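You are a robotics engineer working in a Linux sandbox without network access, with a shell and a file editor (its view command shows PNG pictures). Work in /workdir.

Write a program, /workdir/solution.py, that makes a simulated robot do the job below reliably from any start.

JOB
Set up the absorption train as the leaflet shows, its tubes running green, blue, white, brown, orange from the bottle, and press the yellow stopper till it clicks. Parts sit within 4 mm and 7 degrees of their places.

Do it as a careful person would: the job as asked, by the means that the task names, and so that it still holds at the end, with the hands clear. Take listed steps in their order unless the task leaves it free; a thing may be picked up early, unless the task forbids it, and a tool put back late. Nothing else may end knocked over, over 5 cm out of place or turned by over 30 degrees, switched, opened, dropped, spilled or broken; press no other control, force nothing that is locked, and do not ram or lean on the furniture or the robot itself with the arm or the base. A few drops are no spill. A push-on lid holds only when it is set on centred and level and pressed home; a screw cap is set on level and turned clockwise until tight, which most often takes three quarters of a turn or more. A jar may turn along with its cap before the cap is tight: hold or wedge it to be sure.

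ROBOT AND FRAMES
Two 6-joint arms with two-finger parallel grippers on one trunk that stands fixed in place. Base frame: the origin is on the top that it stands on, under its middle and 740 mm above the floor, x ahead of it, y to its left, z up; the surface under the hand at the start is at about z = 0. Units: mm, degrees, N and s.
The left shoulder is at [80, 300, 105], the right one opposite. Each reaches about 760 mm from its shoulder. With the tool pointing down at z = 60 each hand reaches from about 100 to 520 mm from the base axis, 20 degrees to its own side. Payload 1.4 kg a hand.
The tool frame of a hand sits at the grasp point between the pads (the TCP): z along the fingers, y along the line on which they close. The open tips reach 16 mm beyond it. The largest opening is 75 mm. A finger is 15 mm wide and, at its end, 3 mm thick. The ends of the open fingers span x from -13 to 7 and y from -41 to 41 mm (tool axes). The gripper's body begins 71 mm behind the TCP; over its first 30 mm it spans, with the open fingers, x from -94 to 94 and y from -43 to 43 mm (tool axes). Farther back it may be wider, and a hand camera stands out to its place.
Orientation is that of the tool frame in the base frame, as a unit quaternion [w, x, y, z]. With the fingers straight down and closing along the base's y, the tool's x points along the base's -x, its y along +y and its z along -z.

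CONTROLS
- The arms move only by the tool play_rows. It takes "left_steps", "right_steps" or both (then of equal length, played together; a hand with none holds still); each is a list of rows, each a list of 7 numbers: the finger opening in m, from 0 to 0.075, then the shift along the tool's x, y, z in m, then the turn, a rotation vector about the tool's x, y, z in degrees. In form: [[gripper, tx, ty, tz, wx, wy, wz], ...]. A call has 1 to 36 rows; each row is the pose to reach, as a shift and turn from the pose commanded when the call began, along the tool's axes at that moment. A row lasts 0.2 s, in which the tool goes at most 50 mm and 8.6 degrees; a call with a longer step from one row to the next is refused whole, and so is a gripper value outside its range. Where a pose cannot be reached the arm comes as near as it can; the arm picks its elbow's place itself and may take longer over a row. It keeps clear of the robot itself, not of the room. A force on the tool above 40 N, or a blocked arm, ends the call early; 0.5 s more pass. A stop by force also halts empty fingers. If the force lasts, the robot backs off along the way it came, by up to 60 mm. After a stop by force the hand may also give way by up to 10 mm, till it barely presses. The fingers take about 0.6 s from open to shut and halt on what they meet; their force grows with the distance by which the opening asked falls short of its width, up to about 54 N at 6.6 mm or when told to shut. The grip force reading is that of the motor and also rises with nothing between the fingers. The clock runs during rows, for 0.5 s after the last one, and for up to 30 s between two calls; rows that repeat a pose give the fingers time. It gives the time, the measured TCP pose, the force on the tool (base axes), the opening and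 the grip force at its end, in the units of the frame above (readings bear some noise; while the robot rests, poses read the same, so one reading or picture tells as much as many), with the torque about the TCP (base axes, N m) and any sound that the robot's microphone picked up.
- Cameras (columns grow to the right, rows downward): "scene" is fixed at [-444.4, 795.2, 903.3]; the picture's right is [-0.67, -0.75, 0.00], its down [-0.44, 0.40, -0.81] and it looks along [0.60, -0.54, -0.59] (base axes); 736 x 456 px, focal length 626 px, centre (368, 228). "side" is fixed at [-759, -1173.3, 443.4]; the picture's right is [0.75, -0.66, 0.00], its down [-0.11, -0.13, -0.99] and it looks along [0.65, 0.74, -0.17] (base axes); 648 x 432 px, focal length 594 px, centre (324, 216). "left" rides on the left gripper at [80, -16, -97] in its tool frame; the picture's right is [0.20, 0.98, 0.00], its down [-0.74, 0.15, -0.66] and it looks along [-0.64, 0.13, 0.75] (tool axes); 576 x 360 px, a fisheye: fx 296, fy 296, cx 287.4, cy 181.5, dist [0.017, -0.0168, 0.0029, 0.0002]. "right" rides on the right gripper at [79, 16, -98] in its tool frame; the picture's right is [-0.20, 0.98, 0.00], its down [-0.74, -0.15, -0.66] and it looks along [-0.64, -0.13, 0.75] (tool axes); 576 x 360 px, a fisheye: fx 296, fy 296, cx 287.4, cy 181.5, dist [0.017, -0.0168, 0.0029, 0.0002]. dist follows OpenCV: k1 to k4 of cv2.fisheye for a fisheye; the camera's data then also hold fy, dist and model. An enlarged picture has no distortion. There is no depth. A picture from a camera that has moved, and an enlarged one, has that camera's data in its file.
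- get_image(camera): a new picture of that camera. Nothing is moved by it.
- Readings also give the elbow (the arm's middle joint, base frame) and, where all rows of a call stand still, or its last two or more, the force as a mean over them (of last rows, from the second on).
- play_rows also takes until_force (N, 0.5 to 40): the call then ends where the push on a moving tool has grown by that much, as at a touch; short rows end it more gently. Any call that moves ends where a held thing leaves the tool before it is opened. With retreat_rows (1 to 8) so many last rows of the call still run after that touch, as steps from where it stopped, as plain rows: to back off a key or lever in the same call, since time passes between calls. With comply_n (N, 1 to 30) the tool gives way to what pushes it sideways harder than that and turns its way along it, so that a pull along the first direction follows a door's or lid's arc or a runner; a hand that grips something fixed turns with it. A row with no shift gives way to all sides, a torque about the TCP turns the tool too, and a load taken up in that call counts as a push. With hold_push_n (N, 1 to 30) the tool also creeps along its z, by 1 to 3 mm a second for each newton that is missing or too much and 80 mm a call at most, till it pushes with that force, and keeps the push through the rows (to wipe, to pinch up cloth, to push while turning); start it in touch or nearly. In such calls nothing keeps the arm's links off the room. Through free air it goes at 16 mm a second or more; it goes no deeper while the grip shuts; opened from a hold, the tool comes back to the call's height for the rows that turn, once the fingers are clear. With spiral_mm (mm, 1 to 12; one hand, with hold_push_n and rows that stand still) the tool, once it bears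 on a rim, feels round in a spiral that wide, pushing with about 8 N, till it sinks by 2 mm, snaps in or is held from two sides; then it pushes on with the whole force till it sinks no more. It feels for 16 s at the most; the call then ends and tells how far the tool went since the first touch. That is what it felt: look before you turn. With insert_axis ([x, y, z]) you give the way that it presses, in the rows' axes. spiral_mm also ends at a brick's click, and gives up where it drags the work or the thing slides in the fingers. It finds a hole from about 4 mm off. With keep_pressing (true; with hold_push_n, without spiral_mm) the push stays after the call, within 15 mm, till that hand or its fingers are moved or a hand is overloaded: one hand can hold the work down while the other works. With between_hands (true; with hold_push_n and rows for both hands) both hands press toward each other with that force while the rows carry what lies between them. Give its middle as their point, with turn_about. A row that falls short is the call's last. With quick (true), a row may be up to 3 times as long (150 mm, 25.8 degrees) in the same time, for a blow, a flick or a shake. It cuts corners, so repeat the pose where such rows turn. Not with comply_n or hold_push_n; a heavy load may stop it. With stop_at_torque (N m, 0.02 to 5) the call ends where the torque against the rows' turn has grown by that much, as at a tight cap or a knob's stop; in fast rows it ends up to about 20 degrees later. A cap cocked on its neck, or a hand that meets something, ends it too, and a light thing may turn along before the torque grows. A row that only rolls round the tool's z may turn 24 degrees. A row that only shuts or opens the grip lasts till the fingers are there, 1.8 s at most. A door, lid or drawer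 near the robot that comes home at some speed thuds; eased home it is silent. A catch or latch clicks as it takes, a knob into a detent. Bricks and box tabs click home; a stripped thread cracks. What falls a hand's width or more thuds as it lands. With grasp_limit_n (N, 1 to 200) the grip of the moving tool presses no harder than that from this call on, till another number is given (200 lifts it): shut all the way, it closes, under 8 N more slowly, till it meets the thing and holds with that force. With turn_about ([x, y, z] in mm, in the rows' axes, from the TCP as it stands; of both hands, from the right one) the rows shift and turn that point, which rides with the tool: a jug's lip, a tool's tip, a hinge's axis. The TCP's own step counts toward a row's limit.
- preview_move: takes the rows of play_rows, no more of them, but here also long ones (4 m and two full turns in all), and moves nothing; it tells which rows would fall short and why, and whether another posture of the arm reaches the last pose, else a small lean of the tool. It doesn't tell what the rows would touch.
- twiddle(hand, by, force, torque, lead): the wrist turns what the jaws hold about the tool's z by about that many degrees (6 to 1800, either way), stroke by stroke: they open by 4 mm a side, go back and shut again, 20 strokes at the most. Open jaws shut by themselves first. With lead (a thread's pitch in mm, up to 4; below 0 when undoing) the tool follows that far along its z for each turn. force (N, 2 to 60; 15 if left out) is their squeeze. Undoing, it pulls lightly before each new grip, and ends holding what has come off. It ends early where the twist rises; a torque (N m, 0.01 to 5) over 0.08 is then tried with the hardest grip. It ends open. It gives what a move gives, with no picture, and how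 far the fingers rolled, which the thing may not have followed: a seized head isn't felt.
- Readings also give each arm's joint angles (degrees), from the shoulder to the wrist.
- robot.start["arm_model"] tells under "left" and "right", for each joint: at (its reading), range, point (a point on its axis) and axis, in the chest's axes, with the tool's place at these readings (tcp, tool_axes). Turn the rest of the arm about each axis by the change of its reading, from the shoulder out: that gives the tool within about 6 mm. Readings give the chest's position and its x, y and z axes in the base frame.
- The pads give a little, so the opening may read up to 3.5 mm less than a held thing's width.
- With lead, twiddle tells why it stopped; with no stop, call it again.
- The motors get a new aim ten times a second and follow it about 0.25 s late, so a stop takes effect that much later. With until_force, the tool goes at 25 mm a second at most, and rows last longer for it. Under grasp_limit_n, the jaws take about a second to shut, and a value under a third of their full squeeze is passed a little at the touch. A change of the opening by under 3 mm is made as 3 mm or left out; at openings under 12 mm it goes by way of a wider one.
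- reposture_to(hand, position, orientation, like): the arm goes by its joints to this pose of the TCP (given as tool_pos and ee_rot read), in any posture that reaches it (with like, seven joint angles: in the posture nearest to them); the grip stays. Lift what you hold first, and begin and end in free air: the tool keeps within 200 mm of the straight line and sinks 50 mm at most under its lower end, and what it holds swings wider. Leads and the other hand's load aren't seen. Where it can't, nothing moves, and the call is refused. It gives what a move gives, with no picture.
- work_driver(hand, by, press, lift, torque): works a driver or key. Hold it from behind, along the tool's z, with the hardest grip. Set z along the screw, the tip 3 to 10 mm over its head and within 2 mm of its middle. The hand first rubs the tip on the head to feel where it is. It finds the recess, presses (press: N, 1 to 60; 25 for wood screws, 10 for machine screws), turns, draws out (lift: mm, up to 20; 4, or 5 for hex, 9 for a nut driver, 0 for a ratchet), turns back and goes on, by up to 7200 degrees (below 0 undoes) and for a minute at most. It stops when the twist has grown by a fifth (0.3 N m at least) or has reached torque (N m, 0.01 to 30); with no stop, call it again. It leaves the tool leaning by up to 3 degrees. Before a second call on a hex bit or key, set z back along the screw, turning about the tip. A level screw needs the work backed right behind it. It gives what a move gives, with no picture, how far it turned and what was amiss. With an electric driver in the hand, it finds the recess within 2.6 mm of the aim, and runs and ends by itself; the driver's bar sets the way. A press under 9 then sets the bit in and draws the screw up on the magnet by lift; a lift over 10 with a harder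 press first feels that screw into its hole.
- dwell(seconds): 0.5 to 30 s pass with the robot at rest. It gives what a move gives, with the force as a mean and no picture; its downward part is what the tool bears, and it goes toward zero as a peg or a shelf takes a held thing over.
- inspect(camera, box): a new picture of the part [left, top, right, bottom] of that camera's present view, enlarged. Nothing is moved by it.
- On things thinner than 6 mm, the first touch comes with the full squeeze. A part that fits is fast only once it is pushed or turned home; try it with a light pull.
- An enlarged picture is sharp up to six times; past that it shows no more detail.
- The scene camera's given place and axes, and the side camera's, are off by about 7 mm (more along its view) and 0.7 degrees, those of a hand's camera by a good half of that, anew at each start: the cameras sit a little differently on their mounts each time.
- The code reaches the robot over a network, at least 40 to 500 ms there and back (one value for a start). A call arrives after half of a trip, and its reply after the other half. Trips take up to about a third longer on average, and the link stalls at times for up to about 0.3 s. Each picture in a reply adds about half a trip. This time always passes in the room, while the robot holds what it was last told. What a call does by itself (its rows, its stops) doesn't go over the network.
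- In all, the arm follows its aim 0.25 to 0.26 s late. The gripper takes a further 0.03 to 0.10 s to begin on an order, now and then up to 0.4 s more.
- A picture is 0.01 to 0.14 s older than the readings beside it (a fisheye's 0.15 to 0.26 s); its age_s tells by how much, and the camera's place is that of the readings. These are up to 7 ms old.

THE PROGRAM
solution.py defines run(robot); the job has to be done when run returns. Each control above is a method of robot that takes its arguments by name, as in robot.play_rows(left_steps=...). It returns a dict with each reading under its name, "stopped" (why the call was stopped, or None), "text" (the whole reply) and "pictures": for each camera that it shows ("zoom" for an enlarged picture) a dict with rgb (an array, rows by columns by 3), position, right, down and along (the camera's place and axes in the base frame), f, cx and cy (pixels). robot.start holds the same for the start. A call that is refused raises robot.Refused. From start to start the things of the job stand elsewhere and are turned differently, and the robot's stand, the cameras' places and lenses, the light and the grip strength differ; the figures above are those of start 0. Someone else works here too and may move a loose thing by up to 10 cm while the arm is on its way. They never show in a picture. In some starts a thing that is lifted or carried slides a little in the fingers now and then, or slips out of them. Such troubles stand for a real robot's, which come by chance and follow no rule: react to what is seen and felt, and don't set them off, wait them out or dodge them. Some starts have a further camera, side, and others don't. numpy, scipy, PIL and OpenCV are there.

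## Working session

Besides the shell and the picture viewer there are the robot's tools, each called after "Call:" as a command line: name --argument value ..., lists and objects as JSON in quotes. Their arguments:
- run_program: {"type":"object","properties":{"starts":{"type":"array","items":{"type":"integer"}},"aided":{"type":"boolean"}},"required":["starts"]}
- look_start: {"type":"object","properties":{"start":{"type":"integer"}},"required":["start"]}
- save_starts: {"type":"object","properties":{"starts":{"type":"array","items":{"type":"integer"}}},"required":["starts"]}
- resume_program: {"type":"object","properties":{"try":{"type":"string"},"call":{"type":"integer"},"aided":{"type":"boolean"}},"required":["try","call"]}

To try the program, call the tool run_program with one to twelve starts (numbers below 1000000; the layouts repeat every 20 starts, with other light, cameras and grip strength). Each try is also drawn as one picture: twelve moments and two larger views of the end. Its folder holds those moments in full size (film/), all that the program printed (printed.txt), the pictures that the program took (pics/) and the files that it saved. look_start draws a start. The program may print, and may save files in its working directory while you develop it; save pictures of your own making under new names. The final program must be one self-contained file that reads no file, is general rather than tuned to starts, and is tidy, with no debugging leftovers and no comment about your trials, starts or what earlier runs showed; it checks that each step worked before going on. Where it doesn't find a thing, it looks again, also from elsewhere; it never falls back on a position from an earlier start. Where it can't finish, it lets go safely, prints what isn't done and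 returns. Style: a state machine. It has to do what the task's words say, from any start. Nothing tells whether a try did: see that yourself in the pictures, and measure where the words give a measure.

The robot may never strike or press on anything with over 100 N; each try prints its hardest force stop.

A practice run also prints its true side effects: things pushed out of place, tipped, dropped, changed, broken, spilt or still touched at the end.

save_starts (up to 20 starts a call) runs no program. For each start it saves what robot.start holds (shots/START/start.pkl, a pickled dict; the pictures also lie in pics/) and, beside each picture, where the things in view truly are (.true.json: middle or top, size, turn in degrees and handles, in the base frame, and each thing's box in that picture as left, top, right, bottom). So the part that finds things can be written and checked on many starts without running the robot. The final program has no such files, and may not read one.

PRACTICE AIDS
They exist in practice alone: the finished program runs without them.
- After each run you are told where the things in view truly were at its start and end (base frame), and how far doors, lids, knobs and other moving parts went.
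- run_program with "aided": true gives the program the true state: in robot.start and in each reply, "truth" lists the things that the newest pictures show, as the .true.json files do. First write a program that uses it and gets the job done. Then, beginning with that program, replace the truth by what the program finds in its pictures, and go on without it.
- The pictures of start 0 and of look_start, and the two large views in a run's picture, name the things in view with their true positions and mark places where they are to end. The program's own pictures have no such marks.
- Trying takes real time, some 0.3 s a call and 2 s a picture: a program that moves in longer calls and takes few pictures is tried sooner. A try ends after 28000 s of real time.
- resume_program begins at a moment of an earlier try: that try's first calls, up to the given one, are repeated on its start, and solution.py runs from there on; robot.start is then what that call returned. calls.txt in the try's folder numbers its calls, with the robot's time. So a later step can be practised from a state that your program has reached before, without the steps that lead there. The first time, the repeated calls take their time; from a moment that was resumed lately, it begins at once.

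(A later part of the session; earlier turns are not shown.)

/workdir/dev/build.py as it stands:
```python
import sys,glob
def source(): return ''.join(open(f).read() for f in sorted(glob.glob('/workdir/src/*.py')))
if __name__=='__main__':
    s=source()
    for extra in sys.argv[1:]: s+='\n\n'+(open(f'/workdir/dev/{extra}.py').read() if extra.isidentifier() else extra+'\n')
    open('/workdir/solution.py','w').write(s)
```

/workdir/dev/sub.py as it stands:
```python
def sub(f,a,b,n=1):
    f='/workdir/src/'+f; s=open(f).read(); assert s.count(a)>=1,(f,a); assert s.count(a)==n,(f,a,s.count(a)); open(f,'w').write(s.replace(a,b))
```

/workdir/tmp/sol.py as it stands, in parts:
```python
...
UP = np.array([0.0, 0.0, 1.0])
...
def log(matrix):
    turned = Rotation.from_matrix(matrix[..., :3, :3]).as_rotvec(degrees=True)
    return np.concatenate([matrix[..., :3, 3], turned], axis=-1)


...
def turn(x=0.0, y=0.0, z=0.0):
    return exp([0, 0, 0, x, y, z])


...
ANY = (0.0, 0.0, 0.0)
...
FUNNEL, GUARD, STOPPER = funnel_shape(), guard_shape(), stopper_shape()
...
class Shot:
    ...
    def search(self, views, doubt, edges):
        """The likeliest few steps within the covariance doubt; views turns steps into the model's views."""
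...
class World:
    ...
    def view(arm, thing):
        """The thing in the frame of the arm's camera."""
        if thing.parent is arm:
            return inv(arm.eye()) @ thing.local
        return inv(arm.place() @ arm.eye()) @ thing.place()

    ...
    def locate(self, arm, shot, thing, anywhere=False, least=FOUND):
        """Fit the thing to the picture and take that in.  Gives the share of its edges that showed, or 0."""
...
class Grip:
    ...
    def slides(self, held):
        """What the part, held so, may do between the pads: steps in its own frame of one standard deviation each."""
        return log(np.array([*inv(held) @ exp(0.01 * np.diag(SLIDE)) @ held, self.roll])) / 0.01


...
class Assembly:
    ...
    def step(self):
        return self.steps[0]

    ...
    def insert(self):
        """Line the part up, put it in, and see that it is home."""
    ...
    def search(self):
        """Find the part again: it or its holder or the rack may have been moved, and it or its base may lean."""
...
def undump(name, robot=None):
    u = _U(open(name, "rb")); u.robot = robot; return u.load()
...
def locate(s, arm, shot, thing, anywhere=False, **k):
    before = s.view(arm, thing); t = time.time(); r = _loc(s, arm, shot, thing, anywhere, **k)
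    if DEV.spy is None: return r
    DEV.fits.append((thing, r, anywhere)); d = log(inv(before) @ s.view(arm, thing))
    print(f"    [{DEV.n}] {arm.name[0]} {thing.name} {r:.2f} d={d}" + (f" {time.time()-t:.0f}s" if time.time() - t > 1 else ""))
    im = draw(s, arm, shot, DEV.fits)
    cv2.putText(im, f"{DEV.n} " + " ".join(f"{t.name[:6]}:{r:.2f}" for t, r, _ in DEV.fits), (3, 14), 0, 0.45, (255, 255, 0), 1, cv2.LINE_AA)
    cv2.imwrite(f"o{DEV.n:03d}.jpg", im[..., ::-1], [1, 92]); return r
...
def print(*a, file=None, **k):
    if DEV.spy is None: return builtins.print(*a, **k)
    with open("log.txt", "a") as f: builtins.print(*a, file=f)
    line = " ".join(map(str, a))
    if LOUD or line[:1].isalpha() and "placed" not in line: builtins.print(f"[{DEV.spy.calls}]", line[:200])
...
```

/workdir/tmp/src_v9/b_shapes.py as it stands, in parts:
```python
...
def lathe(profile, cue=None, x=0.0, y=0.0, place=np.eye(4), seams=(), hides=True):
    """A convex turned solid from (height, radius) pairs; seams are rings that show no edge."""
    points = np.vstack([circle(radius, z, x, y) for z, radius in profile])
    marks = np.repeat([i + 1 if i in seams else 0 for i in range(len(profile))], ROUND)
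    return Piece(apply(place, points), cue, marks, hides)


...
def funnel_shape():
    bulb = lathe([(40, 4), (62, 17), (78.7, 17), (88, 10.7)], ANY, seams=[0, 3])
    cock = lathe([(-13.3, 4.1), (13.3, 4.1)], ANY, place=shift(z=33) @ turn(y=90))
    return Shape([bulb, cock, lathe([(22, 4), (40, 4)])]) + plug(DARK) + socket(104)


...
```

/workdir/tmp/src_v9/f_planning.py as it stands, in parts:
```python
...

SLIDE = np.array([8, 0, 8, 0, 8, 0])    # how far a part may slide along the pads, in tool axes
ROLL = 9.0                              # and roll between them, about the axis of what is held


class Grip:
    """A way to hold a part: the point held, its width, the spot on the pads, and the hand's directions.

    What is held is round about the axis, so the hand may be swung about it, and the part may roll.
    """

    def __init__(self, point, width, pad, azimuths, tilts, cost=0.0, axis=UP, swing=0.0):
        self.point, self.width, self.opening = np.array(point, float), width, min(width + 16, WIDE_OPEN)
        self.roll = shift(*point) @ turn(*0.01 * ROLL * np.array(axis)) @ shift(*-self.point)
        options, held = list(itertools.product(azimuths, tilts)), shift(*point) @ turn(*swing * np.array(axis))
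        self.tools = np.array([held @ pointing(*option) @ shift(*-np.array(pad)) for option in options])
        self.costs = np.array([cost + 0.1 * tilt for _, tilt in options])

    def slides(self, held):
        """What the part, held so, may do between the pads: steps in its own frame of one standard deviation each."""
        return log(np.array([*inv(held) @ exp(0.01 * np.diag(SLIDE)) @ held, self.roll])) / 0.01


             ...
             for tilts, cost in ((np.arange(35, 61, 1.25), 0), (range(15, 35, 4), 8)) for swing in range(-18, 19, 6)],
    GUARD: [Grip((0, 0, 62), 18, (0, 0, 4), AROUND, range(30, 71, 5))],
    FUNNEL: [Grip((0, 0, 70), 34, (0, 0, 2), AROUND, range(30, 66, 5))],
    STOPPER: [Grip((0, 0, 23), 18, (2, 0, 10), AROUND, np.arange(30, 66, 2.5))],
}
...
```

View /workdir/tmp/a.png

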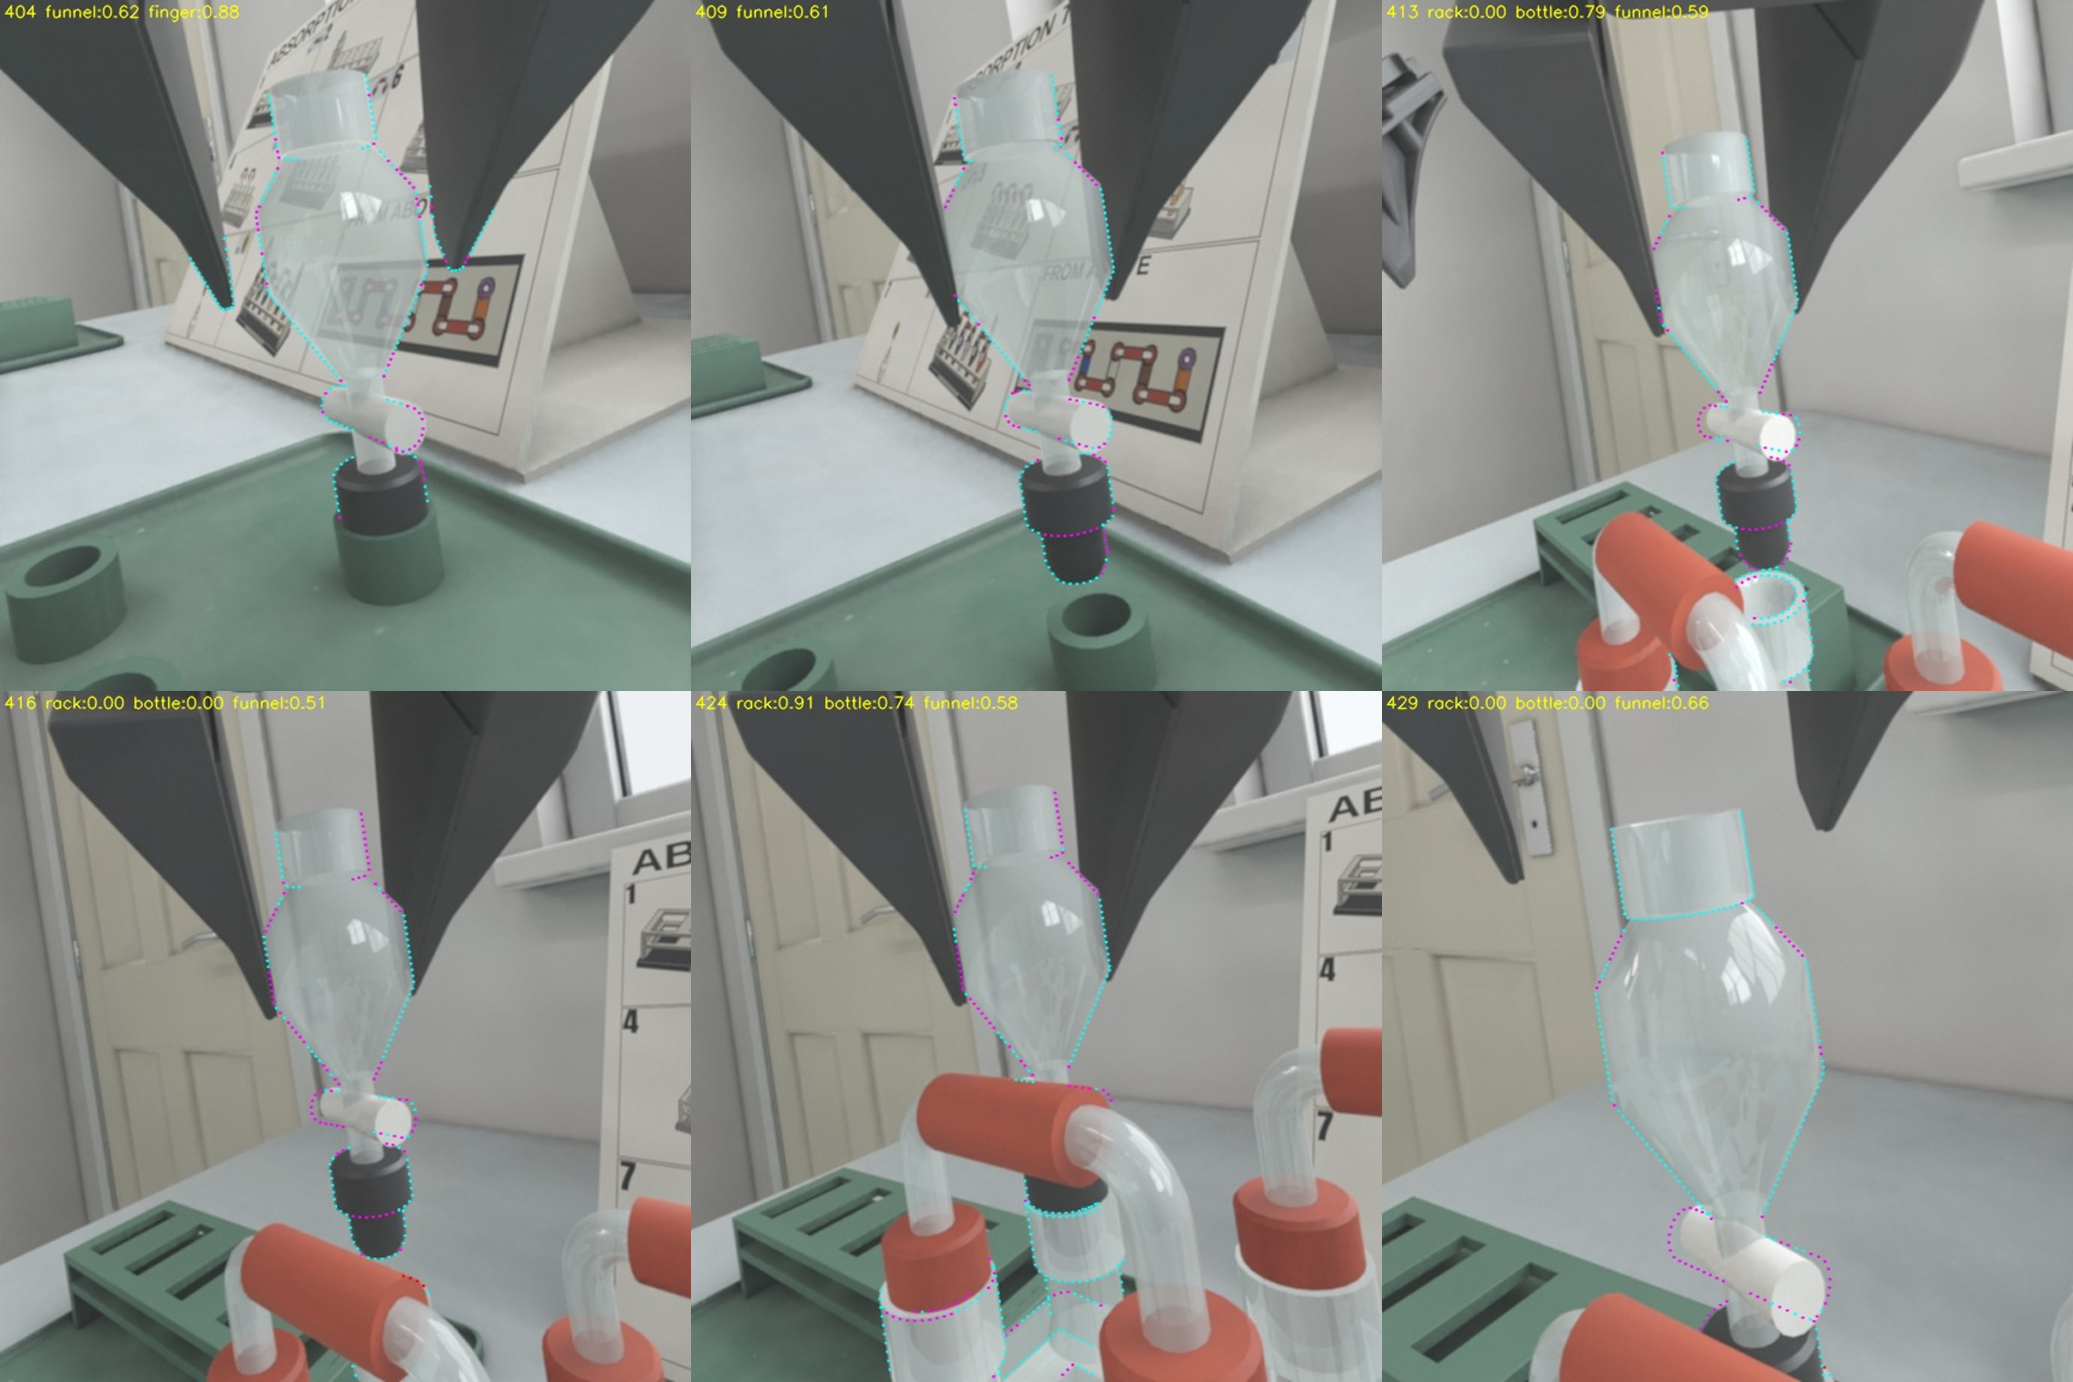

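```bash
cd /workdir && cat > tmp/o10.py <<'E'
import sys; sys.path.insert(0,'/workdir/dev')
from load import *
import re
cock=FUNNEL.pieces[1]
for d in sorted(glob.glob('runs/05[345]_*')):
    t=open(d+'/log.txt').read()
    m=re.search(r'== lift funnel.*?== release',t,re.S)
    if not m: continue
    ns=[int(n) for n in re.findall(r'\[(\d+)\] [lr] funnel',m[0])][:2]
    out=[]
    for n in ns:
      for roll,cue in ((1,ANY),(0,ANY),(0,None)):
        a,arm,shot=undump(f'{d}/look{n:03d}.pkl'); p=a.step.part; cock.cue=cue
        p.slides=p.slides.copy(); p.slides[-1]*=roll
        b=a.world.view(arm,p); r=a.world.locate(arm,shot,p); v=log(inv(b)@a.world.view(arm,p))
        out.append('%.2f z%4.1f y%5.1f'%(r,v[2],v[5]))
      out.append('|')
    print(d[5:].ljust(13),*out,sep='  ')
E
python3 tmp/o10.py
```

```text
053_start86    0.58 z 2.5 y -0.3  0.58 z 2.2 y  2.2  0.59 z 2.2 y  0.9  |  0.64 z 0.1 y -0.6  0.64 z 0.1 y -0.6  0.71 z 0.1 y -0.0  |
053_start88    0.73 z 0.2 y -0.1  0.74 z 0.2 y -3.6  0.77 z 0.2 y -0.8  |  0.67 z-0.0 y -0.3  0.68 z-0.0 y -0.3  0.69 z-0.0 y  0.0  |
053_start89    0.67 z 1.3 y  1.9  0.67 z 1.3 y  1.9  0.70 z 1.3 y  0.6  |  0.60 z 0.0 y  0.2  0.66 z 0.4 y  0.2  0.67 z 0.2 y  0.0  |
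054_start128   0.56 z-0.4 y -1.8  0.55 z-0.3 y -0.5  0.58 z-0.3 y -0.1  |  0.50 z-0.0 y  0.2  0.50 z-0.0 y  0.2  0.53 z 0.0 y -0.0  |
054_start74    0.61 z 1.9 y -0.3  0.61 z 1.9 y -0.2  0.63 z 2.1 y -0.9  |  0.70 z 0.2 y  0.1  0.71 z 0.2 y -0.0  0.76 z 0.2 y -0.0  |
054_start75    0.59 z 0.8 y  0.1  0.59 z 0.8 y  0.1  0.61 z 1.0 y -0.8  |  0.59 z 0.2 y -0.0  0.58 z 0.2 y -0.0  0.63 z 0.2 y -0.0  |
054_start77    0.65 z 0.2 y  0.9  0.66 z 0.2 y  1.3  0.71 z 0.3 y  0.1  |  0.62 z-0.2 y -0.5  0.62 z-0.2 y -0.5  0.65 z-0.1 y -0.2  |
054_start78    0.61 z-0.6 y  3.8  0.61 z-0.5 y  3.8  0.63 z-0.5 y  1.2  |  0.57 z 0.2 y -0.6  0.57 z 0.2 y -0.6  0.57 z 0.2 y -0.1  |
054_start79    0.61 z 1.0 y -1.1  0.61 z 1.0 y -1.0  0.63 z 1.0 y -0.3  |  0.64 z 0.1 y -0.3  0.63 z 0.1 y -0.2  0.66 z 0.1 y -0.0  |
054_start80    0.61 z-0.8 y  0.3  0.60 z 0.3 y  4.4  0.63 z-0.1 y -0.3  |  0.64 z 0.1 y  0.2  0.64 z 0.1 y  0.2  0.68 z 0.1 y  0.3  |
054_start81    0.54 z 1.4 y -1.4  0.55 z 1.5 y -1.2  0.58 z 1.5 y  1.4  |  0.59 z-0.2 y -0.5  0.59 z-0.3 y -0.5  0.62 z-0.3 y -0.2  |
054_start82    0.62 z 0.3 y  3.5  0.62 z 0.3 y  3.6  0.68 z 0.3 y -0.6  |  0.62 z-0.4 y -4.4  0.55 z 0.0 y  0.5  0.60 z-0.0 y  0.1  |
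054_start83    0.62 z 0.8 y  0.3  0.61 z 0.9 y  0.3  0.62 z 1.2 y  2.0  |  0.64 z 0.1 y -0.5  0.64 z 0.0 y -0.6  0.65 z 0.3 y -0.1  |
054_start84    0.56 z 0.2 y  2.9  0.56 z 0.4 y  1.8  0.59 z 0.0 y -1.8  |  0.60 z-0.1 y  0.2  0.61 z-0.1 y  0.6  0.64 z-0.1 y -0.4  |
054_start85    0.64 z 1.0 y -1.2  0.64 z 1.0 y -1.2  0.68 z 0.9 y -0.3  |  0.59 z-0.1 y -0.1  0.59 z-0.1 y -0.1  0.61 z-0.1 y -0.2  |
055_start101   0.65 z-0.5 y -0.2  0.64 z-0.5 y -0.3  0.66 z-0.5 y -0.5  |  0.66 z 0.0 y -0.0  0.65 z 0.0 y -0.0  0.67 z 0.0 y -0.2  |
055_start87    0.61 z-0.9 y  1.3  0.61 z-0.9 y  0.8  0.63 z-1.0 y  2.2  |  0.62 z 0.1 y -0.0  0.62 z 0.1 y -0.0  0.65 z 0.0 y  0.1  |
055_start91    0.65 z 0.7 y  1.3  0.65 z 0.7 y  1.3  0.68 z 0.7 y  0.7  |  0.58 z-0.0 y  0.1  0.58 z-0.0 y  0.1  0.58 z-0.0 y  0.1  |
055_start92    0.60 z-3.4 y  1.3  0.61 z-3.4 y  1.4  0.62 z-3.2 y  1.6  |  0.57 z 0.0 y -0.3  0.56 z 0.1 y -0.2  0.59 z 0.2 y  0.0  |
055_start94    0.60 z 0.7 y  4.1  0.59 z 0.6 y -0.5  0.63 z 0.7 y  1.3  |  0.59 z-3.4 y 10.1  0.55 z-3.5 y -0.0  0.61 z-3.5 y  0.0  |
055_start96    0.71 z-0.7 y -0.2  0.71 z-0.7 y -0.1  0.76 z-0.7 y  1.6  |  0.66 z 0.3 y  0.2  0.66 z 0.3 y  0.1  0.69 z 0.0 y  0.0  |
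055_start97    0.65 z 0.7 y  0.0  0.65 z 0.7 y  0.0  0.66 z 0.8 y -0.3  |  0.61 z 0.1 y -0.2  0.60 z 0.1 y -0.2  0.64 z 0.1 y -0.0  |
055_start98    0.59 z 0.0 y  0.2  0.58 z 0.0 y  0.2  0.60 z 0.1 y -1.4  |  0.58 z 0.1 y -0.6  0.58 z 0.1 y -0.7  0.60 z 0.4 y  0.0  |
```

```bash
cd /workdir && python3 - <<'E'
import sys; sys.path.insert(0,'dev')
from sub import sub
sub('b_shapes.py','cock = lathe([(-13.3, 4.1), (13.3, 4.1)], ANY, place=','cock = lathe([(-13.3, 4.1), (13.3, 4.1)], place=')
sub('f_planning.py','''SLIDE = np.array([8, 0, 8, 0, 8, 0])    # how far a part may slide along the pads, in tool axes
ROLL = 9.0                              # and roll between them, about the axis of what is held
''','''SLIDE = np.array([8, 0, 8, 0, 8, 0])    # how far a part may slide along the pads, in tool axes
''')
sub('f_planning.py','''    What is held is round about the axis, so the hand may be swung about it, and the part may roll.
''','''    What is held is round about the axis, so the hand may be swung about it.  A part whose weight lies off that
    axis may roll between the pads by some degrees.
''')
sub('f_planning.py','cost=0.0, axis=UP, swing=0.0):','cost=0.0, axis=UP, swing=0.0, roll=9.0):')
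sub('f_planning.py','turn(*0.01 * ROLL * np.array(axis))','turn(*0.01 * roll * np.array(axis))')
sub('f_planning.py','AROUND, range(30, 71, 5))]','AROUND, range(30, 71, 5), roll=0)]')
sub('f_planning.py','AROUND, range(30, 66, 5))]','AROUND, range(30, 66, 5), roll=0)]')
sub('f_planning.py','AROUND, np.arange(30, 66, 2.5))]','AROUND, np.arange(30, 66, 2.5), roll=0)]')
E
grep -n "ROLL" src/*.py dev/*.py; awk 'length>120' src/*.py; python3 dev/build.py tail && python3 dev/dry.py 3 2>&1 | tail -3; python3 dev/build.py tail
```

```text
 3 b:l  -4> -3 t13 c-7 | g:r -90> 87 t35 c10 | f:r  60> 57 t45 c 9 | s:r  68> 65 t55 c 8 | s:l -18>-18 t35 c19
```

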